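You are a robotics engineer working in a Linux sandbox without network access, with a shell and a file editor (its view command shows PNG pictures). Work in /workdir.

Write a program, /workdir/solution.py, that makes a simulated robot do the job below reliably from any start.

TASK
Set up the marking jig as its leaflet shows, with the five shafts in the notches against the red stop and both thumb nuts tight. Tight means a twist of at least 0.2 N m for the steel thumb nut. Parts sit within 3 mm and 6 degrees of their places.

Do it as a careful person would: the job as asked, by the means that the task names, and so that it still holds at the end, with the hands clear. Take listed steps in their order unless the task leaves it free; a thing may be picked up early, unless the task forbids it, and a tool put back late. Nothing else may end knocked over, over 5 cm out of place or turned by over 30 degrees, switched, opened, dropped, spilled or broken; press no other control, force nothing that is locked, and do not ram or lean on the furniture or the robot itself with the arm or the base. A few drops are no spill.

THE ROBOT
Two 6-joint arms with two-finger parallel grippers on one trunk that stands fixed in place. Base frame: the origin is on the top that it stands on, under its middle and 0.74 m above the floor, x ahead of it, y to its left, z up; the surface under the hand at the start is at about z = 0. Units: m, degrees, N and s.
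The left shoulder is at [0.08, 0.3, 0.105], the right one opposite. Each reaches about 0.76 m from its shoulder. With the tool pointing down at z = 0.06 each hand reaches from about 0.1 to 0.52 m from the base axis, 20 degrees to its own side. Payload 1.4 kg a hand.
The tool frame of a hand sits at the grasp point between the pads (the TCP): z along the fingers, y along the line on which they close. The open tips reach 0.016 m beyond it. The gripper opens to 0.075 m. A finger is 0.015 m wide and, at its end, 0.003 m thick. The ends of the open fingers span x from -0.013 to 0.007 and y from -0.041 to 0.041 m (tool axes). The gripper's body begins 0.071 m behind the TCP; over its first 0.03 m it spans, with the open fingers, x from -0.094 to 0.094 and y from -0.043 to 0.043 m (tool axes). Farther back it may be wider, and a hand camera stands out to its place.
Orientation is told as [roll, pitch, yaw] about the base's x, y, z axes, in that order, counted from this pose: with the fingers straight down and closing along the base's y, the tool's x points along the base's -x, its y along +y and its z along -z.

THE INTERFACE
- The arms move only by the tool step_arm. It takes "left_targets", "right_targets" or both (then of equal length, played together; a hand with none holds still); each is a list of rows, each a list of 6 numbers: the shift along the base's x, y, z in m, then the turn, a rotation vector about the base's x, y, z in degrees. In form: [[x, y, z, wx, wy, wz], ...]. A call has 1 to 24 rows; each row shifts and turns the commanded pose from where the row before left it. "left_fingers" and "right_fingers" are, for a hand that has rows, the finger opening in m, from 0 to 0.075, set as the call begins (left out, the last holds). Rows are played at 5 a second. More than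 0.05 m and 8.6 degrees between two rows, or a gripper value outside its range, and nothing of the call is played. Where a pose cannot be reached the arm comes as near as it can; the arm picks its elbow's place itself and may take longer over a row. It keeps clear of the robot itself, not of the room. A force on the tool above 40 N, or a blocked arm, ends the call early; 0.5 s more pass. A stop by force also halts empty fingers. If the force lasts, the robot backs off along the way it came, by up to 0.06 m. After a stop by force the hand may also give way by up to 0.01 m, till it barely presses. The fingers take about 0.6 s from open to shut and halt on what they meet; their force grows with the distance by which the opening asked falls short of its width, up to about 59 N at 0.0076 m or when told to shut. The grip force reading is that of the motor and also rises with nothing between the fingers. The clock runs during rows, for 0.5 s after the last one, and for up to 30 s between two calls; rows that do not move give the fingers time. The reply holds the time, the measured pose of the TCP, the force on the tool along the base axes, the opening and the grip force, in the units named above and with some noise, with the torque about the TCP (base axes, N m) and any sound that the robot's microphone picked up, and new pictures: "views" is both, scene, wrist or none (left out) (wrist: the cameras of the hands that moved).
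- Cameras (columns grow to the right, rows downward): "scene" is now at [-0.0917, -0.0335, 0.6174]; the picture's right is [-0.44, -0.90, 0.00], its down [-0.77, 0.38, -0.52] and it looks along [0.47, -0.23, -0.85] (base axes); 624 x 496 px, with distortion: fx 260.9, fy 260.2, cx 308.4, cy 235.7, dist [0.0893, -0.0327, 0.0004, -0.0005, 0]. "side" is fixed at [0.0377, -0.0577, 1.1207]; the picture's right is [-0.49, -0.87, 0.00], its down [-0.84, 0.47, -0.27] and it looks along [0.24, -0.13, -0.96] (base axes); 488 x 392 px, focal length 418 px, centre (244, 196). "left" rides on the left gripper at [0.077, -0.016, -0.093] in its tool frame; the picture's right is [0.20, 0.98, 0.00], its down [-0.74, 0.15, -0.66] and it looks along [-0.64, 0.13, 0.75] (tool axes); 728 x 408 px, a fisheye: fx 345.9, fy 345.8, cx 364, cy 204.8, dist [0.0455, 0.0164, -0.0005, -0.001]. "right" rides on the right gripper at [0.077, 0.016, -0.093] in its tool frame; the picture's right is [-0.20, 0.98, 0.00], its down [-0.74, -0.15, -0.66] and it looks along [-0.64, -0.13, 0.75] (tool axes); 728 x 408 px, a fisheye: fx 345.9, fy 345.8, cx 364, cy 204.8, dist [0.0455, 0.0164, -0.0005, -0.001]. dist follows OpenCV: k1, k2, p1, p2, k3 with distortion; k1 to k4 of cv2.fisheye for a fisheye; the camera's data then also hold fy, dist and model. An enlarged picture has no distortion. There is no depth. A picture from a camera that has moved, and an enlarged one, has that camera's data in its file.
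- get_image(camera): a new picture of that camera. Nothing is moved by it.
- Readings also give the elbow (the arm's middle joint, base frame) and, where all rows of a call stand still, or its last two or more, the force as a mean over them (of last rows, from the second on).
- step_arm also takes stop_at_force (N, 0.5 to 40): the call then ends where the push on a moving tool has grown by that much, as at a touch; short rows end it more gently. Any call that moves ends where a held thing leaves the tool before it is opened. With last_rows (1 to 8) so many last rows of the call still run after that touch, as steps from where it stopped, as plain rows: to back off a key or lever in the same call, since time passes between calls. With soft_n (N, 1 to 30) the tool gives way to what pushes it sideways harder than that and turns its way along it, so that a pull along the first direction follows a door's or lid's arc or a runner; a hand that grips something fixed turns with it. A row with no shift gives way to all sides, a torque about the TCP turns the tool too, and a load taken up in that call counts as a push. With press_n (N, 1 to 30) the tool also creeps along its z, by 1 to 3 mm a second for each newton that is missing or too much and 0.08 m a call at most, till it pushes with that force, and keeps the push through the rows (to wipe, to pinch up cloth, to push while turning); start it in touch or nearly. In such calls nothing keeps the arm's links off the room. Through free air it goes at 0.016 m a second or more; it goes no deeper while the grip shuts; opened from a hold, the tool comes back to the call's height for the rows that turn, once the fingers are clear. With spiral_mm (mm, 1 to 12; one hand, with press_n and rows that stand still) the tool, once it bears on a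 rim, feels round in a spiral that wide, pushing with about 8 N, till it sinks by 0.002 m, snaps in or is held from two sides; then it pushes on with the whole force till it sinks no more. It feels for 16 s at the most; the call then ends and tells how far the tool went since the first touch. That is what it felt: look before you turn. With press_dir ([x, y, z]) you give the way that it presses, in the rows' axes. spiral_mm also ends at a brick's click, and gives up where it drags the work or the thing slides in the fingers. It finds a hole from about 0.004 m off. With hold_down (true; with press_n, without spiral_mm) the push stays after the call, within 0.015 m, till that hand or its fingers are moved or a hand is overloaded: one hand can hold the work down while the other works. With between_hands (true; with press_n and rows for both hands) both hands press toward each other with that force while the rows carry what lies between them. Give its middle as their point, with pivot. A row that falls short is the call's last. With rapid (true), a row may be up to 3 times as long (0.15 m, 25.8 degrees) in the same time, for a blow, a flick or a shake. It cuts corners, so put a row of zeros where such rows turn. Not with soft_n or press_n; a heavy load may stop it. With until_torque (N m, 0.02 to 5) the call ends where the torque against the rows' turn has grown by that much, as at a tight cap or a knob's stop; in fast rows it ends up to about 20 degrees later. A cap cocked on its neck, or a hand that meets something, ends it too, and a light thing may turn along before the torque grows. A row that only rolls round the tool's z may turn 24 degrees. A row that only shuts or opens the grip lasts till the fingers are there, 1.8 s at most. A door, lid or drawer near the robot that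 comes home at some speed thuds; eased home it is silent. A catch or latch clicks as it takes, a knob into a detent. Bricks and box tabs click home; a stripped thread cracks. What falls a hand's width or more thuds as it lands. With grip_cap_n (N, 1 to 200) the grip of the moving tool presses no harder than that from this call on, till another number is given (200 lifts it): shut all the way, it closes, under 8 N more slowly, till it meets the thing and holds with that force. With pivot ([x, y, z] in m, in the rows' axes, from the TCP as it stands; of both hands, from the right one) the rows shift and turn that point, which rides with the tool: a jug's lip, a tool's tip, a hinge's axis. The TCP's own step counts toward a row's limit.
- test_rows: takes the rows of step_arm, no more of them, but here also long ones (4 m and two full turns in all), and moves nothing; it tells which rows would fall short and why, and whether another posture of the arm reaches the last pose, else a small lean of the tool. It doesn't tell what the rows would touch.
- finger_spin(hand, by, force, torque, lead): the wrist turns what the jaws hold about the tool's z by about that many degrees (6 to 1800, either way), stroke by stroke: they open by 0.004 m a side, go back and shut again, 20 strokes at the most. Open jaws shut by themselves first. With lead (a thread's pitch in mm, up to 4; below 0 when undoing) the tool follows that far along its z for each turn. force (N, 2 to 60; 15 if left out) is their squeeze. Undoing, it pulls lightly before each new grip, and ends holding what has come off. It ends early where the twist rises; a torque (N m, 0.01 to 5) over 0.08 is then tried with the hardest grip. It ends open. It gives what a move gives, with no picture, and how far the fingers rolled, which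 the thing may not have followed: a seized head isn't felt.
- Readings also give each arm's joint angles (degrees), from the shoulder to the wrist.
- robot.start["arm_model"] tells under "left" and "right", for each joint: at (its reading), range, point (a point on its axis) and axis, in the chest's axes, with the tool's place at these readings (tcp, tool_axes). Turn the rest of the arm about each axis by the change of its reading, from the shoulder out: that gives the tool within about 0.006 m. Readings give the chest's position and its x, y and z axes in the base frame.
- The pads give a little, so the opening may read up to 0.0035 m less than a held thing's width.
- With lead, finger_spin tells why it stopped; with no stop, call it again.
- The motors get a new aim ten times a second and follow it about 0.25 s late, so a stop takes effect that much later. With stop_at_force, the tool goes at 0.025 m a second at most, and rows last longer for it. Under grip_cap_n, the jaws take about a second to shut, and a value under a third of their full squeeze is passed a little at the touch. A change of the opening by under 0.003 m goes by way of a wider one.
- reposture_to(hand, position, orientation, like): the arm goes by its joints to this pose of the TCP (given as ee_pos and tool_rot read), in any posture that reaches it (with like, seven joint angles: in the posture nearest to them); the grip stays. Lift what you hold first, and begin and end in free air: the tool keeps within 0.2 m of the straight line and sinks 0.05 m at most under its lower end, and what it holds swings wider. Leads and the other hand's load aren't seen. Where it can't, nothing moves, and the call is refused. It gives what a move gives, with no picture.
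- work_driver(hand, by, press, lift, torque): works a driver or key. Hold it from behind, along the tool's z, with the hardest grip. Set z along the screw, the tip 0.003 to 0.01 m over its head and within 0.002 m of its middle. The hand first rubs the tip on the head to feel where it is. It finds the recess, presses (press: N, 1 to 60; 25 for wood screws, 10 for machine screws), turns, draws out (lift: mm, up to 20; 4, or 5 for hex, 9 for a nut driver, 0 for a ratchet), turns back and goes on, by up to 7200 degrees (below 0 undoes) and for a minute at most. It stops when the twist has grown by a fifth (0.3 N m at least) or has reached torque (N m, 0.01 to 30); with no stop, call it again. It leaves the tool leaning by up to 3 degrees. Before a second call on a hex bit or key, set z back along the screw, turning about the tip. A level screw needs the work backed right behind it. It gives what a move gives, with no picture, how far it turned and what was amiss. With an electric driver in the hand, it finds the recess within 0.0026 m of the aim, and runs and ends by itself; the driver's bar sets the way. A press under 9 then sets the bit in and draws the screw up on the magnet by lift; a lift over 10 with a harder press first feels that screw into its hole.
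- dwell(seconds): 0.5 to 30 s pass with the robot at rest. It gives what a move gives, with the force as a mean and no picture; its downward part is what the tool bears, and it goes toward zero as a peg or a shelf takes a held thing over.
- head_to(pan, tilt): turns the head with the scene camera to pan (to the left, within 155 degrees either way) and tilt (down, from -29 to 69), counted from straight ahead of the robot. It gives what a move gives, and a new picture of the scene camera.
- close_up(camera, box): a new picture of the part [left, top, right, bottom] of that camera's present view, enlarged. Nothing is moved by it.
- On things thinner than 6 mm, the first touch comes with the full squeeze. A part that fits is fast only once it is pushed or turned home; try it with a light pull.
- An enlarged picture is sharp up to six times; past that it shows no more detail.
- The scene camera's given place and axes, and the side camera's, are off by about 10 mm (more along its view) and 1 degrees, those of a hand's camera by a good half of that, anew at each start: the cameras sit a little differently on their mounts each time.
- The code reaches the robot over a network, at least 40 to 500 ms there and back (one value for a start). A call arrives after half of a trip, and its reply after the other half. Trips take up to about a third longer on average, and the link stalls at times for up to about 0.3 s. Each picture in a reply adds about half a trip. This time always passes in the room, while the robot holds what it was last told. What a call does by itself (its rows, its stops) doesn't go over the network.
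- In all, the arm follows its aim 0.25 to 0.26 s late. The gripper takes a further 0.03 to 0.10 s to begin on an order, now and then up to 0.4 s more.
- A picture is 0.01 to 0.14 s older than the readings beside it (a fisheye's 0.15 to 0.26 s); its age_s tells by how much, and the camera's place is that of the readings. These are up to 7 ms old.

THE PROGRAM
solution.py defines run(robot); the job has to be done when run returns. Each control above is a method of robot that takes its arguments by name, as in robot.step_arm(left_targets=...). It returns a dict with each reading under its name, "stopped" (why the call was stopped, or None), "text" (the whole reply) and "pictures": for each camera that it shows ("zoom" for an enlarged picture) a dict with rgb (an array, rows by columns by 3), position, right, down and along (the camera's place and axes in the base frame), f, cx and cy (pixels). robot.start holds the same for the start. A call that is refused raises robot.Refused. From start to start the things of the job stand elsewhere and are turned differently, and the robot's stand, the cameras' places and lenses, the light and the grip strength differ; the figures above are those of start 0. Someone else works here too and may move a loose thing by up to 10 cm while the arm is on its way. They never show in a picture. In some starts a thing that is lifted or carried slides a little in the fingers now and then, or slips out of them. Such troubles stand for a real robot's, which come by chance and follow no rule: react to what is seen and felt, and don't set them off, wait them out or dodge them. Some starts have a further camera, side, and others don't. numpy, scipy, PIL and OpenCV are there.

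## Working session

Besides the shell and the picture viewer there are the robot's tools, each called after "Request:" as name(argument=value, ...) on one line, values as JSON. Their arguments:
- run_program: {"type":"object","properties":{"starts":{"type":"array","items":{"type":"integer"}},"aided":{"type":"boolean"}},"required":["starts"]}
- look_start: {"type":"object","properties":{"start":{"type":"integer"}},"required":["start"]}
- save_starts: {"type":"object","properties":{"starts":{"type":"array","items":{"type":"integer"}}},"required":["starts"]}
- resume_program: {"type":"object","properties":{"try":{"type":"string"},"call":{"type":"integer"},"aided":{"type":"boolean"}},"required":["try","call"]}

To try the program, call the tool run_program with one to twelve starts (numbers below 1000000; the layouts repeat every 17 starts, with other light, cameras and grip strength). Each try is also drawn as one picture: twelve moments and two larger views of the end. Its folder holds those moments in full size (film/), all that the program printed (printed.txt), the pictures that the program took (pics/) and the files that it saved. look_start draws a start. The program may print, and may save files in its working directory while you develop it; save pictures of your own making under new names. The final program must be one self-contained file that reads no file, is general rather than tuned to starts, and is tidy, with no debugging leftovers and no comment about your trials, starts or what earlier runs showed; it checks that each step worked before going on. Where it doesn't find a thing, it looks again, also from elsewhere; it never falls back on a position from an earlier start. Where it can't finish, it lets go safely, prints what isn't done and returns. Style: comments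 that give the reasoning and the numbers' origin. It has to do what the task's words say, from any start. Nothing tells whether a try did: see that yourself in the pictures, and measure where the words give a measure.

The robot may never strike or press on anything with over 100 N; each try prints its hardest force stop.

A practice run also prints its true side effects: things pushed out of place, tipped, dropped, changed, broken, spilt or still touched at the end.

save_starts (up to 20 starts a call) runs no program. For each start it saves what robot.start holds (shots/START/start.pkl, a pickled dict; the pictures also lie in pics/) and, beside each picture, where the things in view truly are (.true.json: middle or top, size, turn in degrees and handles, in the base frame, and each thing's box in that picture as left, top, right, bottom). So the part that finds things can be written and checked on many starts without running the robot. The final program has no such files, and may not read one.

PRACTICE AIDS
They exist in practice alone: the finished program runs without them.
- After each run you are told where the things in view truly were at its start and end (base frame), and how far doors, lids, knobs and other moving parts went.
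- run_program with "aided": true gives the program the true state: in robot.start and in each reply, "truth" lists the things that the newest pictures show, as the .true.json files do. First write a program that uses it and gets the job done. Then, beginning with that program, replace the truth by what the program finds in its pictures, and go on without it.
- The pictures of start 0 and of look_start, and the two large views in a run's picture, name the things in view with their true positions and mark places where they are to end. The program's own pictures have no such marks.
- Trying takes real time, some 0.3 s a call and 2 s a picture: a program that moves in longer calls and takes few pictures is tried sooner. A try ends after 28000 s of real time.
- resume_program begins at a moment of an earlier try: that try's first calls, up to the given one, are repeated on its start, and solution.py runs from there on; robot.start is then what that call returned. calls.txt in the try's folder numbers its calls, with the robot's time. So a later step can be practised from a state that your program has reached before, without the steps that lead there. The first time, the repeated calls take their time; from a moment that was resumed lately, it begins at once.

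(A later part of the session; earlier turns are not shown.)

```bash
cd /workdir; cat src/a_geom.py src/b_shape.py src/c_shapes.py src/d_belief.py
```

```text
import collections
import functools
import itertools
from typing import NamedTuple

import cv2
import numpy as np
from scipy import ndimage
from scipy.spatial import ConvexHull
from scipy.spatial.transform import Rotation

MM = 0.001
DEG = np.pi / 180
X, Y, Z = np.eye(3)


# ---------------------------------------------------------------------------
# Poses: 4 x 4 matrices. A twist is a shift and a rotation vector in base axes,
# the turn taken about the pose's own origin, just as in a row of step_arm.
# ---------------------------------------------------------------------------

def unit(v):
    return v / (np.linalg.norm(v, axis=-1, keepdims=True) + 1e-12)


def turn(vector):
    return cv2.Rodrigues(np.asarray(vector, float))[0]


def turn_vector(R):
    return Rotation.from_matrix(R).as_rotvec()


def turn_between(a, b):
    """The least rotation that takes the unit vector a to b."""
    axis = np.cross(a, b)
    if np.linalg.norm(axis) < 1e-9:
        axis = np.cross(a, X if abs(a[0]) < 0.9 else Y)
    return turn(unit(axis) * np.arccos(np.clip(a @ b, -1, 1)))


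def pose(p=(0, 0, 0), R=np.eye(3)):
    T = np.eye(4)
    T[:3, :3], T[:3, 3] = R, p
    return T


def inverse(T):
    return pose(-T[:3, :3].T @ T[:3, 3], T[:3, :3].T)


def apply(T, points):
    """The points under one pose, or under each of a stack of poses."""
    if T.ndim > 2:
        return points @ T[..., :3, :3].swapaxes(-1, -2) + T[..., None, :3, 3]
    return points @ T[:3, :3].T + T[:3, 3]


def twisted(T, twist):
    return pose(T[:3, 3] + twist[:3], turn(twist[3:]) @ T[:3, :3])


def shifted(T, shift):
    T = T.copy()
    T[..., :3, 3] += shift
    return T


def turned(axis, angle):
    """Poses that turn about the x, y or z axis (0, 1, 2) by each angle."""
    T = np.tile(np.eye(4), (*np.shape(angle), 1, 1))
    a, b = (axis + 1) % 3, (axis + 2) % 3
    T[..., a, a] = T[..., b, b] = np.cos(angle)
    T[..., b, a], T[..., a, b] = np.sin(angle), -np.sin(angle)
    return T


def twist_to(A, B):
    return np.r_[B[:3, 3] - A[:3, 3], turn_vector(B[:3, :3] @ A[:3, :3].T)]


def spread(shift, angle, axes=np.eye(3)):
    """Covariance of a twist from its deviations (mm, degrees) along the given axes."""
    sigma = np.r_[np.ones(3) * shift * MM, np.ones(3) * angle * DEG]
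    A = np.kron(np.eye(2), axes)
    return A @ np.diag(sigma ** 2) @ A.T


def carry_over(R, lever):
    """Takes a twist in the axes R to base axes, and to a point that lies lever away."""
    A = np.kron(np.eye(2), R)
    A[:3, 3:] = np.cross(R.T, lever).T
    return A


# ---------------------------------------------------------------------------
# Shapes: convex solids (what hides and what is in the way) and the edges that
# a camera sees on them. Sizes are given in mm.
# ---------------------------------------------------------------------------

class Shape:
    FACES = 14    # every solid is padded to this many planes, so that they stack
    STEP = 1.5    # mm between two samples of an edge

    def __init__(self):
        self.planes = np.zeros((0, self.FACES, 4))
        self.corners = []                 # of each solid
        self.points = np.zeros((0, 3))    # edge samples ...
        self.tangents = np.zeros((0, 3))  # ... and the way the edge runs there
        self.runs = np.zeros(0, int)      # ... and which edge it is
        self.barrels = []                 # upright cylinders: their outline depends on the view

    def solid(self, corners):
        corners = np.array(corners, float) * MM
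        planes = ConvexHull(corners).equations
        planes = planes[np.unique(planes.round(6), axis=0, return_index=True)[1]]
        planes = planes[np.arange(self.FACES) % len(planes)]
        self.planes = np.concatenate([self.planes, planes[None]])
        self.corners.append(corners)
        return self

    def edge(self, points, tangents):
        self.runs = np.r_[self.runs, np.full(len(points), self.runs.max(initial=-1) + 1)]
        self.points = np.vstack([self.points, points * MM])
        self.tangents = np.vstack([self.tangents, tangents])
        return self

    def line(self, *path):
        for a, b in itertools.pairwise(np.array(path, float)):
            count = int(np.linalg.norm(b - a) / self.STEP + 0.37) or 1
            share = (np.arange(count)[:, None] + 0.5) / count
            self.edge(a + share * (b - a), np.tile(unit(b - a), (count, 1)))
        return self

    def ring(self, x, y, z, radius):
        angle = np.linspace(0, 2 * np.pi, 12 + 4 * int(radius * 0.77), endpoint=False)
        out = np.c_[np.cos(angle), np.sin(angle), 0 * angle]
        for half in np.split(out, 2):
            self.edge([x, y, z] + radius * half, np.cross(Z, half))
        return self

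    def block(self, xs, ys, zs):
        return self.solid(list(itertools.product(xs, ys, zs)))

    def prism(self, outline, y0, y1):
        """The edges of an x-z outline drawn out from y0 to y1."""
        for y in (y0, y1):
            self.line(*[(x, y, z) for x, z in outline + outline[:1]])
        for x, z in outline:
            self.line((x, y0, z), (x, y1, z))
        return self

    def box(self, length, width, z0, z1):
        x, y = length / 2, width / 2
        self.prism([(-x, z0), (x, z0), (x, z1), (-x, z1)], -y, y)
        return self.block((-x, x), (-y, y), (z0, z1))

    def rod(self, x, y, z0, z1, radius, bevels=(0, 0)):
        """An upright cylinder; a bevel of None leaves that end without an edge."""
        low, high = (bevel or 0 for bevel in bevels)
        self.barrels.append(np.array([x, y, z0 + low, z1 - high, radius]) * MM)
        for z, bevel, inward in ((z0, bevels[0], 1), (z1, bevels[1], -1)):
            if bevel is not None:
                self.ring(x, y, z + inward * bevel, radius)
        angle = np.arange(12) * np.pi / 6
        return self.solid([(x + radius * np.cos(a), y + radius * np.sin(a), z)
                           for a in angle for z in (z0, z1)])

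    def comb(self, length, y0, y1, z0, z1, notch):
        """A bar with five V notches, each as deep as it is half wide."""
        feet = [-length / 2, *NOTCHES, length / 2]
        outline = [(feet[-1], z0), (feet[0], z0), (feet[0], z1)]
        for x in NOTCHES:
            outline += [(x - notch, z1), (x, z1 - notch), (x + notch, z1)]
        self.prism(outline + [(feet[-1], z1)], y0, y1)
        for a, b in itertools.pairwise(feet):
            tooth = [(x, z) for x, z in outline[1:] + [(feet[-1], z1)] if a <= x <= b]
            self.solid([(x, y, z) for x, z in tooth + [(a, z0), (b, z0)] for y in (y0, y1)])
        return self

    def outline(self, eye):
        """Points, tangents and runs of all edges for a camera at eye (in the shape's frame)."""
        points, tangents, runs = [self.points], [self.tangents], [self.runs]
        for x, y, z0, z1, radius in self.barrels:
            toward = unit(np.array([eye[0] - x, eye[1] - y, 0]))
            cosine = min(radius / (np.hypot(eye[0] - x, eye[1] - y) + 1e-9), 1)
            count = int((z1 - z0) / MM / self.STEP + 0.37) or 1
            heights = z0 + (np.arange(count)[:, None] + 0.5) / count * (z1 - z0)
            for side in (-1, 1):
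                out = cosine * toward + side * np.sqrt(1 - cosine ** 2) * np.array([-toward[1], toward[0], 0])
                points.append([x, y, 0] + radius * out + heights * Z)
                tangents.append(np.tile(Z, (count, 1)))
                runs.append(np.full(count, runs[-1].max(initial=-1) + 1))
        return np.vstack(points), np.vstack(tangents), np.concatenate(runs)

    def hull(self):
        return np.vstack(self.corners)

    def reach(self):
        return np.linalg.norm(self.hull, axis=1).max()

    def core(self):
        """A few points well inside it, its middle among them."""
        low, high = self.hull.min(0), self.hull.max(0)
        grid = low + (high - low) * np.array(list(itertools.product((0.15, 0.3, 0.5, 0.7, 0.85), repeat=3)))
        grid = grid[self.distance(grid) < 0]
        chosen = [np.linalg.norm(grid - grid.mean(0), axis=1).argmin()]
        for _ in range(8):
            chosen.append(np.linalg.norm(grid[:, None] - grid[chosen], axis=2).min(1).argmax())
        return grid[chosen]

    @functools.cache
    def skin(self, step):
        """The corners, and points about step apart all over the surface."""
        points = []
        for corners in self.corners:
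            for triangle in corners[ConvexHull(corners).simplices]:
                count = int(np.ptp(triangle, axis=0).max() / step) + 1
                i, j = np.triu_indices(count + 1)
                points.append(np.c_[i, j - i, count - j] / count @ triangle)
        points = np.vstack(points)
        return np.vstack([self.hull, points[np.unique(np.rint(points / step), axis=0, return_index=True)[1]]])

    def distance(self, points):
        """How far points (in the shape's frame) are from it; below 0 inside."""
        return (self.planes[:, :, :3] @ points.T + self.planes[:, :, 3:]).max(1).min(0)

    def hides(self, eye, points, skin=0.25 * MM):
        """Whether the sight lines from eye to points pass through it, deeper than skin."""
        normals = self.planes[:, :, :3]
        start = (normals @ eye + self.planes[:, :, 3] + skin)[:, :, None]
        slope = normals @ (points - eye).T + 1e-12
        crossing = -start / slope
        enters = np.where(slope < 0, crossing, 0).max(1)
        leaves = np.where(slope > 0, crossing, 1).min(1)
        return (enters < leaves).any(0)


NOTCHES = (-64, -32, 0, 32, 64)


# The sizes were measured by laying these models over enlarged pictures.
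HOLES = [(-45, 53), (45, 53)]
STUDS = [(-104, -5), (104, -5)]
PIN_ROWS = (19, -29)
BOARD_HOLES = list(itertools.product((-58, 58), (-28, 28)))
PLATE_TOP, STUD_TOP = 16, 66


def plate_shape():
    shape = Shape().box(244, 134, 2.2, PLATE_TOP)
    for x, y in HOLES:
        shape.ring(x, y, PLATE_TOP, 6).ring(x, y, PLATE_TOP, 4.1)
    for x, y in itertools.product((-81, 81), PIN_ROWS):
        shape.rod(x, y, PLATE_TOP, 28.5, 3, (None, 1.5))
    for x, y in STUDS:
        shape.rod(x, y, PLATE_TOP, STUD_TOP, 3.9, (None, 1.3))
    return shape


def board_shape():
    """It has holes for the dowels at one end and pegs at the other; room is left for pegs at both."""
    shape = Shape().box(168, 104, 0.7, 14)
    for y in (-28, 28):
        shape.rod(0, y, 14, 21.5, 3.4, (None, 0))
    for x, y in BOARD_HOLES:
        shape.block((x - 2.5, x + 2.5), (y - 2.5, y + 2.5), (14, 21))
    return shape


def leaflet_shape():
    """An A3 sheet that leans back by 30 degrees from its lower edge, with a frame printed 8.4 mm inside."""
    section = [(0, 0), (0, 2), (148, 259), (152, 257), (152, 0)]
    shape = Shape().solid([(x, y, z) for x, z in section for y in (-210, 210)])
    for inset in (0, 8.4):
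        corners = [(297, 210 - inset), (inset, 210 - inset), (inset, inset - 210), (297, inset - 210)]
        shape.line(*[(0.5 * up, y, 2.1 + 0.866 * up) for up, y in corners])
    return shape


@functools.cache
def fingers_shape(opening):
    """Two pointed wedges, so many mm apart. Their far sides (-x) flare out toward the motor."""
    sections = [(15.8, -4.3, 2.8), (1.7, -16.6, 5.3), (-11.4, -26, 7.6), (-47.8, -51, 22.8), (-62, -60, 25)]
    seen = [(-16.6, 0, 1.7), (-4.3, 0, 15.6), (6.6, 0, 15.8), (6.6, 2.8, 15.8), (6.7, 7.6, -11.4),
            (6.8, 22.8, -47.8)]
    shape = Shape()
    for side in (-1, 1):
        shape.line(*[(x, side * (y + opening / 2), z) for x, y, z in seen])
        for pair in itertools.pairwise(sections):
            shape.solid([(x, side * (y + opening / 2), z) for z, far, thick in pair
                         for x, y in itertools.product((far, 6.7), (0, thick))])
    return shape


class Seat(NamedTuple):
    kind: str
    place: tuple     # of the part's middle in the plate's frame, in mm
    travel: float    # how many mm the part goes straight down after it first meets the jig

    @property
    def T(self):
        return pose(np.array(self.place) * MM) @ turned(0, np.pi / 2 * (self.kind == "shaft"))


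SEATS = [    # in the order of the leaflet's steps 2 to 8; step 1, the plate, is in place
    *[Seat("dowel", (x, y, 22), 11) for x, y in HOLES],
    Seat("stop", (0, 53, 30), 23),
    *[Seat("rail", (0, y, 27), 13) for y in PIN_ROWS],
    *[Seat("sleeve", (x, y, 31.5), 50) for x, y in STUDS],
    *[Seat("shaft", (x, -4.5, 39.5), 5) for x in NOTCHES],
    Seat("bar", (0, -5, 53), 19),
    *[Seat("nut", (x, y, 68.5), 7) for x, y in STUDS],
]

SHAPES = {
    "plate": plate_shape(),
    "board": board_shape(),
    "rack": Shape().box(168, 78, 0.7, 4).comb(168, 30, 38, 4, 17.5, 6).comb(168, -38, -30, 4, 17.5, 6),
    "stop": Shape().box(160, 15, -14, 14),
    "rail": Shape().comb(180, -8, 8, -11, 11, 7).ring(-81, 0, 11, 4.2).ring(81, 0, 11, 4.2),
    "bar": Shape().box(232, 20, -6, 6),
    "shaft": Shape().rod(0, 0, -50, 50, 6, (1, 1)),
    "dowel": Shape().rod(0, 0, -17, 17, 4, (1, 1)),
    "sleeve": Shape().rod(0, 0, -15.5, 15.5, 9, (0.4, 0.4)),
    "nut": Shape().rod(0, 0, -1.5, 9.5, 13).rod(0, 0, -9.5, -1.5, 7.5),
    "leaflet": leaflet_shape(),
    # The robot's own parts, rounded up.
    "palm": Shape().block((-96, 8), (-45, 45), (-200, -66)),
    "camera": Shape().block((8, 96), (-42, 42), (-125, -69)),
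    "foot": Shape().block((-38, 38), (-104, 104), (0, 2)),
    "turret": Shape().block((-42, 48), (-36, 36), (0, 136)),
    "upper arm": Shape().block((-32, 32), (-36, 36), (-30, 300)),
    "mast": Shape().rod(12, 0, 0, 25, 54).solid(
        [(x + dx, y, z) for x, z in ((10, 25), (-90, 450)) for dx in (-32, 32) for y in (-32, 32)]),
}
for end, face in itertools.product((-1, 1), repeat=2):
    SHAPES["stop"].ring(45 * end, 0, 14 * face, 4.5)
    SHAPES["bar"].ring(104 * end, 0, 6 * face, 5)
for face in (-1, 1):
    SHAPES["sleeve"].ring(0, 0, 15.5 * face, 4.6)
    SHAPES["nut"].ring(0, 0, 9.5 * face, 5)


# ---------------------------------------------------------------------------
# Belief: one Kalman filter over the poses of all things and over the errors of
# the head and the arms. A picture tells where a thing is from a camera; the
# filter shares that out, so every look also calibrates the arm that took it.
# ---------------------------------------------------------------------------

class Belief:
    SIZE = 240    # room for two arms, the head and some thirty things

    def __init__(self):
        self.P = np.zeros((self.SIZE, self.SIZE))
        self.members = []

    def enrol(self, member, doubt):
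        """Gives member this covariance, and no ties to what was known before."""
        if member not in self.members:
            taken = [i for other in self.members for i in other.slots]
            member.slots = np.setdiff1d(np.arange(self.SIZE), taken)[:len(doubt)]
            self.members.append(member)
        self.P[member.slots] = self.P[:, member.slots] = 0
        self.loosen(member, doubt)

    def drop(self, member):
        self.members.remove(member)

    def loosen(self, member, doubt):
        self.P[np.ix_(member.slots, member.slots)] += doubt

    def rehang(self, body, parent, doubt):
        """From now on body rides on parent (None: the bench), give or take doubt (base axes)."""
        T, motion = body.T, body.motion(body.at)
        if parent:
            motion = motion - parent.motion(body.at)
        body.parent, body.T = parent, T
        into = carry_over(body.frame[:3, :3].T, np.zeros(3))
        change = np.eye(self.SIZE)
        change[body.slots] = into @ motion
        self.P = change @ self.P @ change.T
        self.loosen(body, into @ doubt @ into.T)

    def between(self, body, carrier):
        """The covariance of body's pose as carrier has it."""
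        link = body.motion(body.at) - carrier.motion(body.at)
        return link @ self.P @ link.T

    def learn(self, body, carrier, twist, before, after):
        """Takes in that body lies twist off, with its covariance down from before to after."""
        link = body.motion(body.at) - carrier.motion(body.at)
        gain = self.P @ link.T @ np.linalg.inv(before)
        self.P -= gain @ (before - after) @ gain.T
        self.P = (self.P + self.P.T) / 2
        change = gain @ twist
        for member in self.members:
            member.nudge(change[member.slots])


class Body:
    """A thing with a shape. It stands on the bench or rides on a parent: a hand or another body."""

    def __init__(self, kind, T, parent=None):
        self.kind, self.shape, self.parent = kind, SHAPES[kind], parent
        self.T, self.slots = T, None
        self.seat = None    # the seat in the jig in which it has been seen to sit

    @property
    def frame(self):
        return self.parent.T if self.parent else np.eye(4)

    @property
    def T(self):
        return self.frame @ self.local

    @T.setter
    def T(self, T):
        self.local = inverse(self.frame) @ T

    @property
    def at(self):
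        return self.T[:3, 3]

    def nudge(self, change):
        self.local = twisted(self.local, change)

    def motion(self, point):
        """The twist that each of the filter's numbers gives to this body, taken at point."""
        motion = self.parent.motion(point) if self.parent else np.zeros((6, Belief.SIZE))
        motion[:, self.slots] += carry_over(self.frame[:3, :3], point - self.at)
        return motion


class Solid(NamedTuple):
    """A part of the robot: it hides things and is in the way, but is not looked for."""
    shape: Shape
    T: np.ndarray


class Carrier:
    """What a camera rides on. update() sets its true pose T, and the basis: how T moves with its errors."""

    def __init__(self, belief, sigmas):
        self.belief, self.errors = belief, np.zeros(len(sigmas))
        self.T, self.basis = np.eye(4), np.zeros((6, len(sigmas)))
        belief.enrol(self, np.diag(np.square(sigmas)))

    def update(self):
        raise NotImplementedError

    def nudge(self, change):
        self.errors += change
        self.update()

    def motion(self, point):
        motion = np.zeros((6, Belief.SIZE))
        motion[:, self.slots] = carry_over(np.eye(3), point - self.T[:3, 3]) @ self.basis
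        return motion

    def forget(self, share, sigmas):
        """The last errors (as many as sigmas) belong to one posture: a move loses a share of them."""
        slots, kept = self.slots[-len(sigmas):], np.sqrt(1 - share)
        self.errors[-len(sigmas):] *= kept
        self.belief.P[slots] *= kept
        self.belief.P[:, slots] *= kept
        self.belief.P[slots, slots] += share * np.square(sigmas)
```

```bash
cd /workdir; cat src/e_view.py src/f_arm.py
```

```text
# ---------------------------------------------------------------------------
# Seeing: the edges of a shape are laid over a picture and drawn to its edges.
# ---------------------------------------------------------------------------

def camera_pose(picture):
    u, _, v = np.linalg.svd(np.array([picture["right"], picture["down"], picture["along"]]).T)
    return pose(picture["position"], u @ v)


def edge_weight(step):
    """Grain makes steps of about 1 grey level a pixel, the faintest true edges about 4."""
    step = np.maximum(step, 0)
    return step * step / (step * step + 9)


class Sighting(NamedTuple):
    T: np.ndarray         # the pose that fits best
    doubt: np.ndarray     # its covariance
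    support: float        # the share of the visible edges that the picture bears out
    count: int            # of edge samples in sight
    surprise: float       # how many deviations it lies from where it was expected

    @property
    def merit(self):
        return self.support - 0.004 * self.surprise ** 2


class View:
    """An enlarged picture. Its camera sits at mount on the carrier: a hand or the head."""
    TURNS = 12    # edge directions that the search tells apart

    def __init__(self, picture, carrier, mount):
        self.rgb, self.carrier, self.mount = picture["rgb"], carrier, mount
        self.f, self.centre = picture["f"], np.array([picture["cx"], picture["cy"]]) - 0.5
        self.size = np.array(self.rgb.shape[1::-1])
        smooth = cv2.GaussianBlur(self.rgb.astype(np.float32), (0, 0), 0.8)
        # Steel mirrors the bench, so it often differs in hue alone: hue counts double.
        grey = smooth.mean(2, keepdims=True)
        smooth = (2 * smooth - grey) * np.float32(110 / np.percentile(grey[::4, ::4], 70))
        self.slopes = [cv2.Scharr(smooth, -1, *way, scale=1 / 32) for way in ((1, 0), (0, 1))]
        self.maps = {}

    @property
    def T(self):
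        return self.carrier.T @ self.mount

    def project(self, points):
        """Pixels and depths of base-frame points."""
        local = apply(inverse(self.T), points)
        depth = np.maximum(local[..., 2:], 1e-4)
        return local[..., :2] / depth * self.f + self.centre, depth[..., 0]

    def holds(self, pixels, rim=3):
        return ((pixels >= rim) & (pixels <= self.size - 1 - rim)).all(-1)

    def direction(self, normals):
        angle = np.arctan2(normals[..., 1], normals[..., 0])
        return np.rint(angle / np.pi * self.TURNS).astype(int) % self.TURNS

    def edge_maps(self, reach):
        """For each direction, how strong an edge lies within about reach pixels (0 to 255)."""
        if 0 not in self.maps:
            du, dv = self.slopes
            uu, uv, vv = (np.einsum("ijk,ijk->ij", a, b) for a, b in ((du, du), (du, dv), (dv, dv)))
            self.maps[0] = []
            for angle in np.arange(self.TURNS) * np.pi / self.TURNS:
                c, s = float(np.cos(angle)), float(np.sin(angle))
                across = np.maximum(c * c * uu + 2 * c * s * uv + s * s * vv, 0)
                step = np.sqrt(across) - 1.5 * np.sqrt(np.maximum(uu + vv - across, 0))
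                ahead, behind = (cv2.warpAffine(step, np.array([[1, 0, d * c], [0, 1, d * s]]),
                                                step.shape[::-1]) for d in (1, -1))
                crest = step * ((step >= ahead) & (step >= behind))
                self.maps[0].append((255 * edge_weight(crest)).astype(np.uint8))
        if reach not in self.maps:
            disc = cv2.getStructuringElement(cv2.MORPH_ELLIPSE, (2 * reach - 1,) * 2)
            self.maps[reach] = np.array([cv2.GaussianBlur(cv2.dilate(edges, disc), (0, 0), 0.5 * reach)
                                         for edges in self.maps[0]])
        return self.maps[reach]

    def samples(self, shape, T, others, spacing=4):
        """The edge samples that nothing hides: points, pixels, normals in the picture, votes.

        The samples of one edge share its error, so however long it is, it has at most six
        votes. Else a shaft's sides would outvote its ends.
        """
        eye = self.T[:3, 3]
        points, tangents, runs = shape.outline(apply(inverse(T), eye))
        points, tangents = apply(T, points), tangents @ T[:3, :3].T
        pixels, depth = self.project(points)
        normals = unit(self.project(points + 1e-4 * tangents)[0] - pixels)[:, ::-1] * [1, -1]
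        keep = np.flatnonzero(self.holds(pixels) & (depth > 0.02))
        for solid, where in [(shape, T)] + [(body.shape, body.T) for body in others]:
            sights = points[keep] - eye
            share = np.clip(sights @ (where[:3, 3] - eye) / (sights ** 2).sum(1), 0, 1)
            near = np.linalg.norm(eye + share[:, None] * sights - where[:3, 3], axis=1) < solid.reach
            if near.any():
                into = inverse(where)
                near[near] = solid.hides(apply(into, eye), apply(into, points[keep[near]]))
                keep = keep[~near]
        # One sample to each cell and direction, so that far edges count no more than near ones.
        cell = np.c_[pixels[keep] // spacing, self.direction(normals[keep]) // 3] @ [1, 1e4, 1e8]
        keep = keep[np.sort(np.unique(cell, return_index=True)[1])]
        return points[keep], pixels[keep], normals[keep], 1 / (1 + np.bincount(runs[keep])[runs[keep]] / 6)

    def ballot(self, shape, T, others, count):
        """Points, pixels and normals of so many samples, drawn by their votes."""
        *samples, votes = self.samples(shape, T, others)
        some = np.searchsorted(np.cumsum(votes), (np.arange(count) + 0.5) / count * votes.sum())
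        return [values[some[:count * (len(votes) > 0)]] for values in samples]

    def scenery(self, things, others):
        """The visible edges of several things as one shape, in the frame of the first."""
        shape, into = Shape(), inverse(things[0].T)
        for thing in things:
            hiding = [other for other in others if other is not thing]
            count = int(self.samples(thing.shape, thing.T, hiding)[3].sum())
            for point, _, (u, v) in zip(*self.ballot(thing.shape, thing.T, hiding, count)):
                shape.edge(apply(into, point[None]) / MM, (into @ self.T)[:3, :3] @ [v, -u, 0])
        shape.reach = 0    # it hides nothing
        return shape

    def score(self, maps, pixels, normals):
        """How well each row of pixels lies on edges with these normals, from 0 to 1."""
        u, v = ((pixels[..., k] + 0.5).clip(0, self.size[k] - 1).astype(np.int32) for k in (0, 1))
        return maps[self.direction(normals), v, u].mean(-1) / 255

    def match(self, pixels, normals, reach):
        """For each sample the offset along its normal to the likeliest edge, and that edge's weight."""
        span = int(np.ceil(reach)) + 1
        offsets = np.arange(-span, span + 0.1, 0.5)
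        where = (pixels[:, None] + offsets[:, None] * normals[:, None]).astype(np.float32)
        du, dv = (cv2.remap(slope, where, None, cv2.INTER_LINEAR) for slope in self.slopes)
        nu, nv = normals[:, None, :1], normals[:, None, 1:]
        step = np.linalg.norm(du * nu + dv * nv, axis=-1) - np.linalg.norm(du * nv - dv * nu, axis=-1)
        before, here, after = step[:, :-2], step[:, 1:-1], step[:, 2:]
        crest = np.where((here >= before) & (here > after), np.maximum(here, 0), 0)
        best = np.arange(len(pixels)), (np.sqrt(crest) * np.exp(-(offsets[1:-1] / reach) ** 2)).argmax(1)
        bend = np.minimum(before[best] - 2 * here[best] + after[best], -1e-6)
        fine = np.clip(0.25 * (before[best] - after[best]) / bend, -0.25, 0.25)
        return offsets[1:-1][best[1]] + fine, edge_weight(crest[best])

    def flow(self, points, origin):
        """How the points' pixels move with a twist about origin: an array of points x 2 x 6."""
        pixels, depth = self.project(points)
        axes = self.T[:3, :3].T
        slope = (self.f * axes[:2] - (pixels - self.centre)[:, :, None] * axes[2]) / depth[:, None, None]
        return np.concatenate([slope, np.cross((points - origin)[:, None], slope)], axis=2)

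    def search(self, shape, T, doubt, others, tries=12000, keep=4):
        """The few poses within three deviations of T at which edges lie best, and their reach."""
        points, _, normals = self.ballot(shape, T, others, 100)
        root = np.linalg.cholesky(doubt)
        # Along the main axes of the edges' motion, a grid as fine as the edge maps are wide.
        flow = np.einsum("nk,nkj->nj", normals, self.flow(points, T[:3, 3]) @ root)
        _, sizes, axes = np.linalg.svd(flow / np.sqrt(len(points)), full_matrices=False)
        if sizes.max(initial=0) < 0.8:
            return [T], 2
        for reach in (2, 3, 4, 6, 9, 14):
            halves = (3 * sizes / reach).astype(int)
            if np.prod(2.0 * halves + 1) < 4 * tries:
                break
        grid = np.indices(2 * halves + 1).reshape(len(halves), -1).T - halves
        steps = grid * reach / np.maximum(sizes, 1e-6) @ axes
        inside = np.linalg.norm(steps, axis=1) <= 3.3
        grid, steps = grid[inside], steps[inside]
        moves = root[:3].T[:, None] + np.cross(root[3:].T[:, None], points - T[:3, 3])
        pixels = self.project(points + np.tensordot(steps, moves, 1))[0]
        score = self.score(self.edge_maps(reach), pixels, normals) - 0.006 * (steps ** 2).sum(1)
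        found = []
        while len(found) < keep and score.max() > -1:
            best = score.argmax()
            found.append(twisted(T, root @ steps[best]))
            score[(np.abs(grid - grid[best]).max(1) <= 2) | (score < score[best] - 0.15)] = -1
        return found, reach

    def refine(self, shape, start, T, doubt, others, reach):
        """Draws the shape from start onto the edges, while doubt holds it toward T."""
        stiffness, found = np.linalg.inv(doubt), start
        for reach in [r for r in (14, 8, 5) if r <= 1.8 * reach] + [3, 2, 2]:
            points, pixels, normals, votes = self.samples(shape, found, others)
            if len(points) < 8:
                return Sighting(T, doubt, 0.0, len(points), 0.0)
            offset, strength = self.match(pixels, normals, reach)
            slope = np.einsum("nk,nkj->nj", normals, self.flow(points, found[:3, 3]))
            # An edge is seen to 0.3 pixels and modelled to 0.15 mm.
            variance = 0.3 ** 2 + (0.15 * MM * self.f / self.project(points)[1]) ** 2
            weight = 0.6 * strength * votes / variance
            back, change = twist_to(found, T), np.zeros(6)
            for scale in (0.6 * reach, 0.4 * reach, 0.3 * reach):
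                miss = offset - slope @ change
                trust = weight / (1 + miss ** 2 / (scale ** 2 + variance)) ** 2
                H = stiffness + slope.T @ (trust[:, None] * slope)
                change = np.linalg.solve(H, stiffness @ back + slope.T @ (trust * offset))
            found = twisted(found, change)
        off = twist_to(T, found)
        support = np.average(strength * np.exp(-((offset - slope @ change) / 1.6) ** 4), weights=votes)
        return Sighting(found, np.linalg.inv(H), float(support), len(points), np.sqrt(off @ stiffness @ off))

    def locate(self, shape, T, doubt, others, **effort):
        """The best Sighting of a shape that is expected at T with covariance doubt."""
        count = len(self.samples(shape, T, others, spacing=6)[0])
        if count < 8:
            return Sighting(T, doubt, 0.0, count, 0.0)
        starts, reach = self.search(shape, T, doubt, others, **effort)
        return max((self.refine(shape, start, T, doubt, others, reach) for start in starts),
                   key=lambda seen: seen.merit)


class Overview(View):
    """Pictures from one place, redrawn as that of one camera that looks straight down.

    In it a thing looks much the same wherever it lies, so it can be sought by sliding a
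    drawing of it about. The pictures' given poses become mounts through into.
    """
    PIXEL = 0.7 * MM
    AREA = np.array([[-0.07, -0.88], [0.70, 0.72]])    # all that the hands can reach

    def __init__(self, pictures, carrier, into):
        cameras = [carrier.T @ into @ camera_pose(picture) for picture in pictures]
        eye = cameras[0][:3, 3]
        down, f = pose(eye, np.array([-Y, -X, -Z]).T), eye[2] / self.PIXEL
        low, high = self.AREA.clip(eye[:2] - 1.5 * eye[2], eye[:2] + 1.5 * eye[2])
        size, centre = ((high - low)[::-1] / self.PIXEL).astype(int), (high - eye[:2])[::-1] / self.PIXEL
        total, weights = 0, 0
        for picture, camera in zip(pictures, cameras):
            lenses = [np.array([[k, 0, u], [0, k, v], [0, 0, 1]]) for k, u, v in
                      ((picture["f"], picture["cx"] - 0.5, picture["cy"] - 0.5), (f, *centre))]
            warp = lenses[0] @ camera[:3, :3].T @ down[:3, :3] @ np.linalg.inv(lenses[1])
            # A picture weighs the more, the farther from its rim or from the black beyond the lens.
            lit = np.pad(cv2.blur(picture["rgb"], (3, 3)).max(2)[1:-1, 1:-1] > 1, 1).astype(np.uint8)
            tent = (cv2.distanceTransform(lit, cv2.DIST_L2, 3) - 3).clip(1e-3, 60)
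            drawn = cv2.warpPerspective(np.dstack([picture["rgb"].astype(np.float32), tent]), warp,
                                        tuple(size.tolist()), flags=cv2.INTER_LINEAR | cv2.WARP_INVERSE_MAP,
                                        borderMode=cv2.BORDER_REPLICATE)
            total, weights = total + drawn[..., :3] * drawn[..., 3:], weights + drawn[..., 3:]
        self.covered = weights[..., 0] > 1
        whole = {"rgb": total / weights, "f": f, "cx": centre[0] + 0.5, "cy": centre[1] + 0.5}
        super().__init__(whole, carrier, inverse(carrier.T) @ down)

    def holds(self, pixels, rim=3):
        return super().holds(pixels, rim) & self.read(self.covered, pixels)

    def read(self, mask, pixels):
        u, v = np.moveaxis(pixels.clip(0, self.size - 1).astype(int), -1, 0)
        return mask[v, u]

    def ground(self, pixels, height):
        """The points at this height that the pixels show."""
        rays = np.c_[(pixels - self.centre) / self.f, np.ones(len(pixels))] @ self.T[:3, :3].T
        return self.T[:3, 3] + rays * (height - self.T[2, 3]) / rays[:, 2:]

    def shadow(self, solids):
        """The pixels that these bodies cover."""
        mask = np.zeros(self.covered.shape, np.uint8)
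        for solid in solids:
            for corners in solid.shape.corners:
                pixels, depths = self.project(apply(solid.T, corners))
                if depths.min() > 0.01:
                    cv2.fillConvexPoly(mask, cv2.convexHull(np.rint(pixels).astype(np.int32)), 1)
        return mask

    def erase(self, pixels, normals):
        """Edges that are accounted for drop out of the further search."""
        maps = self.edge_maps(4)
        for pixel, direction in zip(pixels.astype(int).tolist(), self.direction(normals)):
            for k in (-1, 0, 1):
                cv2.circle(maps[(direction + k) % self.TURNS], pixel, 4, 0, -1)

    def colours(self):
        """Masks by name. Set against the bench's own colour, they hold in any light."""
        red, green, blue = np.log(cv2.GaussianBlur(self.rgb, (0, 0), 1.2) + 4).transpose(2, 0, 1)
        tones = np.array([red - green, blue - green, green])
        some = tones[:, ::5, ::5][:, self.covered[::5, ::5]]
        greenness = -some[0] - 0.5 * some[1]
        bench = np.median(some[:, greenness > np.percentile(greenness, 65)], axis=1)
        warm, cold, light = tones - bench[:, None, None].astype(np.float32)
        # So measured, the plate is (0.2, 0.1, -0.7), red (1.3, 0), brass (0.4, -0.8), steel (0.2, 0.1).
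        other = (np.hypot(warm, cold) > 0.13) & self.covered
        grey = other & (np.abs(warm - 0.25) < 0.3) & (cold > -0.3)
        # What is over 17 cm across is a wall or a leaflet.
        vast = cv2.morphologyEx(other.astype(np.uint8), cv2.MORPH_OPEN, np.ones((243, 243)))
        return {"other": other, "red": other & (warm > 0.8), "brass": other & (cold < -0.5) & (warm < 0.8),
                "dark": grey & (light < -0.3), "steel": grey & (light > -0.3), "pale": grey & (light > 0),
                "vast": vast}


# ---------------------------------------------------------------------------
# The arm's links, from robot.start["arm_model"]. Both arms are alike but for the
# signs of their readings; here the joints are: swivel, shoulder, elbow, wrist
# pitch, wrist sideways and roll. All is written for stacks of postures.
# ---------------------------------------------------------------------------

DOWN = np.diag([-1.0, 1, -1, 1])    # the tool's axes at roll, pitch, yaw = 0
SHOULDER = np.array([0.020, 0, 0.105])
UPPER_ARM, FOREARM, CRANK = 0.264, np.hypot(0.245, 0.060), np.arctan2(0.060, 0.245)
WRIST_DROP = 0.074                  # from the pitch axis to where the last two axes meet
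WRIST = np.array([-0.044, 0, -0.1663])    # that point in the tool's frame: the fingers are cranked
# The joints' ranges. The elbow is kept 26 degrees from straight and the wrist 6 from its stop: at
# full stretch, a few millimetres of error in the reach come to several degrees in these two.
LOWEST = np.array([-145, -70, 40, -84, -80, -117]) * DEG
HIGHEST = np.array([145, 118, 175, 84, 80, 117]) * DEG


class Arm:
    def __init__(self, side):
        self.base = np.array([0.06, 0.3 * side, 0])

    def links(self, q):
        """The poses of the six joints and of the tool."""
        q = np.moveaxis(q, -1, 0)
        joints = [pose(self.base) @ turned(2, q[0])]
        for offset, axis, angle in ((SHOULDER, 1, q[1]), (UPPER_ARM * Z, 1, q[2] - CRANK),
                                    (FOREARM * Z, 1, q[3] + CRANK - np.pi),
                                    (-WRIST_DROP * Z, 0, q[4]), (0 * Z, 2, q[5])):
            joints.append(joints[-1] @ pose(offset) @ turned(axis, angle))
        return joints + [joints[-1] @ DOWN @ pose(-WRIST)]

    def tool(self, q):
        return self.links(q)[-1]

    def joints(self, T):
        """The posture that puts the tool at T; out of reach, the elbow comes out straight."""
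        wrist = T[..., :3, :3] @ WRIST + T[..., :3, 3] - self.base
        swivel = np.arctan2(wrist[..., 1], wrist[..., 0])
        R = turned(2, -swivel) @ T @ DOWN
        pitch, roll = np.arctan2(R[..., 0, 2], R[..., 2, 2]), np.arctan2(R[..., 1, 0], R[..., 1, 1])
        out = np.hypot(wrist[..., 0], wrist[..., 1]) + WRIST_DROP * np.sin(pitch) - SHOULDER[0]
        up = wrist[..., 2] + WRIST_DROP * np.cos(pitch) - SHOULDER[2]
        cosine = (out ** 2 + up ** 2 - UPPER_ARM ** 2 - FOREARM ** 2) / (2 * UPPER_ARM * FOREARM)
        bend = np.arccos(np.clip(cosine, -1, 1))
        shoulder = np.arctan2(out, up) - np.arctan2(FOREARM * np.sin(bend), UPPER_ARM + FOREARM * np.cos(bend))
        return np.stack([swivel, shoulder, bend + CRANK, pitch - shoulder - bend - CRANK + np.pi,
                         np.arcsin(np.clip(-R[..., 1, 2], -1, 1)), roll], axis=-1)

    def jacobian(self, q):
        *joints, tool = self.links(q)
        axes = np.array([T[:3, axis] for T, axis in zip(joints, (2, 1, 1, 1, 0, 2))])
        return np.c_[np.cross(axes, tool[:3, 3] - np.array(joints)[:, :3, 3]), axes].T
```

```bash
cd /workdir; cat src/g_rig.py
```

```text
# ---------------------------------------------------------------------------
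# The robot: its head and its two hands.
# ---------------------------------------------------------------------------

class Trouble(Exception):
    """A step did not go as it should."""


class Head(Carrier):
    def __init__(self, rig):
        # The task gives 10 mm, more along the view, and 1 degree.
        super().__init__(rig.belief, np.r_[np.array([10, 10, 20]) * MM, np.ones(3) * DEG])
        self.rig, self.read = rig, np.eye(4)

    def update(self):
        self.basis = carry_over(self.read[:3, :3], np.zeros(3))
        self.T = twisted(self.read, self.basis @ self.errors)

    def overview(self, pan):
        """The bench in ten pictures, each enlarged some four times."""
        whole = self.rig.call("head_to", pan=pan, tilt=60)["pictures"]["scene"]
        self.read = camera_pose(whole)
        self.update()
        # From 22 degrees above the line of sight (the leaflet) to 27 below (the mast's foot).
        rows = np.linspace(*whole["cy"] + whole["f"] * np.tan(np.array([-22, 27]) * DEG), 3)
        columns = np.linspace(0, whole["rgb"].shape[1], 6)
        tiles = []
        for (top, bottom), (left, right) in itertools.product(*map(itertools.pairwise, (rows, columns))):
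            box = [max(left - 8, 0), top - 6, min(right + 8, columns[-1]), bottom + 6]
            tiles.append(self.rig.close_up("scene", box))
        return Overview(tiles, self, inverse(self.read))


class Hand(Carrier):
    # The readings come from the motors, and the tool truly lies elsewhere. Pictures of fixed things
    # from many postures are met to 0.5 mm by errors of these sizes: the joints' offsets, their sag
    # under gravity, the place and tilt of the arm's base, and a rest that changes with the posture.
    SLACK = np.r_[np.full(3, 0.8 * MM), np.full(3, 0.15 * DEG)]
    SIGMAS = np.r_[np.array([1.0, 1.2, 1.2, 3, 2.2, 2.4, 0.4, 0.4, 0.5, 0.5]) * DEG,
                   np.array([9, 9, 5]) * MM, DEG, DEG, SLACK]
    LEVERS = np.array([0.4, 0.25, 0.1, 0.1])    # the usual levers of gravity, joints two to five
    LAG = 0.2 * DEG                             # friction stops a joint about this far short of its aim
    BOX = [114, 0, 614, 408]                    # the part of the fisheye's picture around the fingers

    def __init__(self, rig, name, side):
        super().__init__(rig.belief, self.SIGMAS)
        self.rig, self.name, self.arm = rig, name, Arm(side)
        self.q = self.stand = self.width = None
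        self.lag = np.zeros(6)        # how far each joint is behind its aim
        self.nominal = None           # the camera's pose in the tool's frame, as given ...
        self.mount = None             # ... and as it truly is
        self.held = None

    def take(self, reply):
        R = Rotation.from_euler("xyz", reply[self.name + "_tool_rot"], degrees=True).as_matrix()
        self.width = reply[self.name + "_grip_width"]
        self.arrive(pose(reply[self.name + "_ee_pos"], R) @ DOWN)

    def arrive(self, read):
        q = self.arm.joints(read)
        if self.q is not None:
            self.forget(1 - np.exp(-np.linalg.norm(q - self.q) / (30 * DEG)), self.SLACK)
            # The farther a joint went, the surer it is to trail by the usual amount.
            moved = q - self.q
            sure = np.minimum(np.abs(moved) / (2 * DEG), 1)
            self.lag = (1 - sure) * (self.lag - moved).clip(-2 * self.LAG, 2 * self.LAG) + sure * self.LAG * np.sign(moved)
        self.q = q
        self.update()

    def update(self):
        base = pose(self.arm.base)
        self.stand = twisted(base, np.r_[self.errors[10:15], 0]) @ inverse(base)
        self.T, joints = self.tool(self.q), self.arm.jacobian(self.q + self.errors[:6])
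        tilts = carry_over(np.eye(3), self.T[:3, 3] - self.arm.base)[:, :5]
        self.basis = np.c_[joints, joints[:, 1:5] * self.loads(self.q), tilts, np.eye(6)]

    def loads(self, q):
        return -self.arm.jacobian(q)[2, 1:5] / self.LEVERS

    def tool(self, q):
        """Where the tool truly is when the joints read q."""
        bent = q + self.errors[:6] + np.r_[0, self.errors[6:10] * self.loads(q), 0]
        return twisted(self.stand @ self.arm.tool(bent), self.errors[15:])

    def posture(self, T):
        """About what the joints read with the tool truly at T, or at each of a stack."""
        return self.arm.joints(inverse(self.stand) @ T) - self.errors[:6]

    def aim(self, T):
        """Just what the joints read with the tool truly at T."""
        q = rough = self.posture(T)
        for _ in range(3):
            q = q + rough - self.posture(self.tool(q))
        return q

    def leeway(self, T):
        """How far each joint is from an end of its range, as it reads and as it truly stands."""
        q = np.array([self.posture(T), self.arm.joints(T)])
        return np.minimum(q - LOWEST, HIGHEST - q).min(0)

    @property
    def solids(self):
        return [Solid(fingers_shape(round(self.width / MM)), self.T), Solid(SHAPES["palm"], self.T)]

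    @property
    def trunk(self):
        """What stands on the bench of this arm, and its upper arm."""
        turret, upper = self.stand @ np.array(self.arm.links(self.q)[:2])
        return [Solid(SHAPES["foot"], self.stand @ pose(self.arm.base)),
                Solid(SHAPES["turret"], turret), Solid(SHAPES["upper arm"], upper)]

    def rows(self, path, pace=1.0):
        """The rows that lead the readings from here through the postures of path.

        A row goes 40 mm and 7 degrees at most, times pace. A joint that is to move is
        given its lag on top, so that it moves as far as it should.
        """
        postures = [self.q]
        for q in path:
            start = postures[-1]
            probes = self.arm.tool(np.linspace(start, q, 9))
            steps = np.array([twist_to(a, b) for a, b in itertools.pairwise(probes)]).reshape(8, 2, 3)
            count = 8 * (np.linalg.norm(steps, axis=2) / [40 * MM, 7 * DEG]).max() / pace
            postures += list(np.linspace(start, q, int(count) + 2)[1:])
        aims, lead = [self.q + self.lag], self.lag
        for a, b in itertools.pairwise(postures):
            lead = lead + (self.LAG * np.sign(b - a) - lead) * np.minimum(np.abs(b - a) / (0.15 * DEG), 1)
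            aims.append(b + lead)
        self.lag = aims[-1] - self.q
        return [(twist_to(a, b) / [1, 1, 1, DEG, DEG, DEG]).tolist()
                for a, b in itertools.pairwise(self.arm.tool(np.array(aims)))]

    def line(self, T):
        """The postures on the straight way to the true pose T."""
        start = self.arm.tool(self.q)
        twist = twist_to(start, self.arm.tool(self.aim(T)))
        count = int(max(np.linalg.norm(twist[:3]) / (12 * MM), np.linalg.norm(twist[3:]) / (6 * DEG))) + 1
        return [self.arm.joints(twisted(start, twist * (k + 1) / count)) for k in range(count)]

    def play(self, rows, opening=None, **options):
        return self.rig.play({self: rows}, opening, **options)

    def slide(self, T, pace=1.0, **options):
        """Straight to T. The last row lets the arm come to rest."""
        return self.play(self.rows(self.line(T), pace) + [STILL], **options)

    def settle(self, T, within):
        """Straight to T, and on until the readings agree. A degree counts as 1.5 mm."""
        for _ in range(3):
            off = twist_to(self.T, T)
            if max(np.linalg.norm(off[:3]), np.linalg.norm(off[3:]) / DEG * 1.5 * MM) < within:
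                return
            self.slide(T)

    def grip(self, opening, **options):
        return self.play([STILL] * 3, opening, **options)

    def picture(self):
        picture = self.rig.close_up(self.name, self.BOX)
        if self.nominal is None:
            self.nominal = self.mount = inverse(self.arm.tool(self.q)) @ camera_pose(picture)
        self.arrive(camera_pose(picture) @ inverse(self.nominal))
        return picture

    def view(self):
        return View(self.picture(), self, self.mount)

    def calibrate(self):
        """Finds how the camera truly sits, from the outline of the fingers at two openings."""
        # The task gives a good half of 10 mm and 1 degree, more along the view.
        fingers, doubt = np.eye(4), spread((5.5, 4.5, 6.5), 0.4)
        for opening in (WIDE, 0.04):
            self.grip(opening)
            view = View(self.picture(), Solid(None, np.eye(4)), self.nominal)
            seen = view.locate(fingers_shape(round(self.width / MM, 1)), fingers, doubt, [])
            if seen.support < 0.7:
                return False
            fingers, doubt = seen.T, seen.doubt
        self.mount = inverse(fingers) @ self.nominal
        return True


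STILL = [0.0] * 6
WIDE = 0.075


class Rig:
    def __init__(self, robot):
        self.robot, self.belief = robot, Belief()
        self.head, self.hands = Head(self), [Hand(self, "left", 1), Hand(self, "right", -1)]
        for hand in self.hands:
            hand.take(robot.start)

    def call(self, control, **arguments):
        try:
            reply = getattr(self.robot, control)(**arguments)
        except self.robot.Refused as refusal:
            raise Trouble(f"{control} was refused: {refusal}") from None
        for hand in self.hands:
            hand.take(reply)
        return reply

    def close_up(self, camera, box):
        return self.robot.close_up(camera=camera, box=[round(edge) for edge in box])["pictures"]["zoom"]

    def play(self, rows, opening=None, **options):
        """Plays each hand's rows, 24 to a call. A stop that was not asked for is Trouble."""
        count, reply = max(map(len, rows.values())), None
        for first in range(0, count, 24):
            arguments = dict(options)
            for hand, own in rows.items():
                arguments[hand.name + "_targets"] = (own + [STILL] * (count - len(own)))[first:first + 24]
                if opening is not None:
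                    arguments[hand.name + "_fingers"] = float(np.clip(opening, 0, WIDE))
            reply = self.call("step_arm", **arguments)
            if reply["stopped"]:
                if not options:
                    raise Trouble(f"the move was stopped: {reply['stopped']}")
                break
        return reply
```

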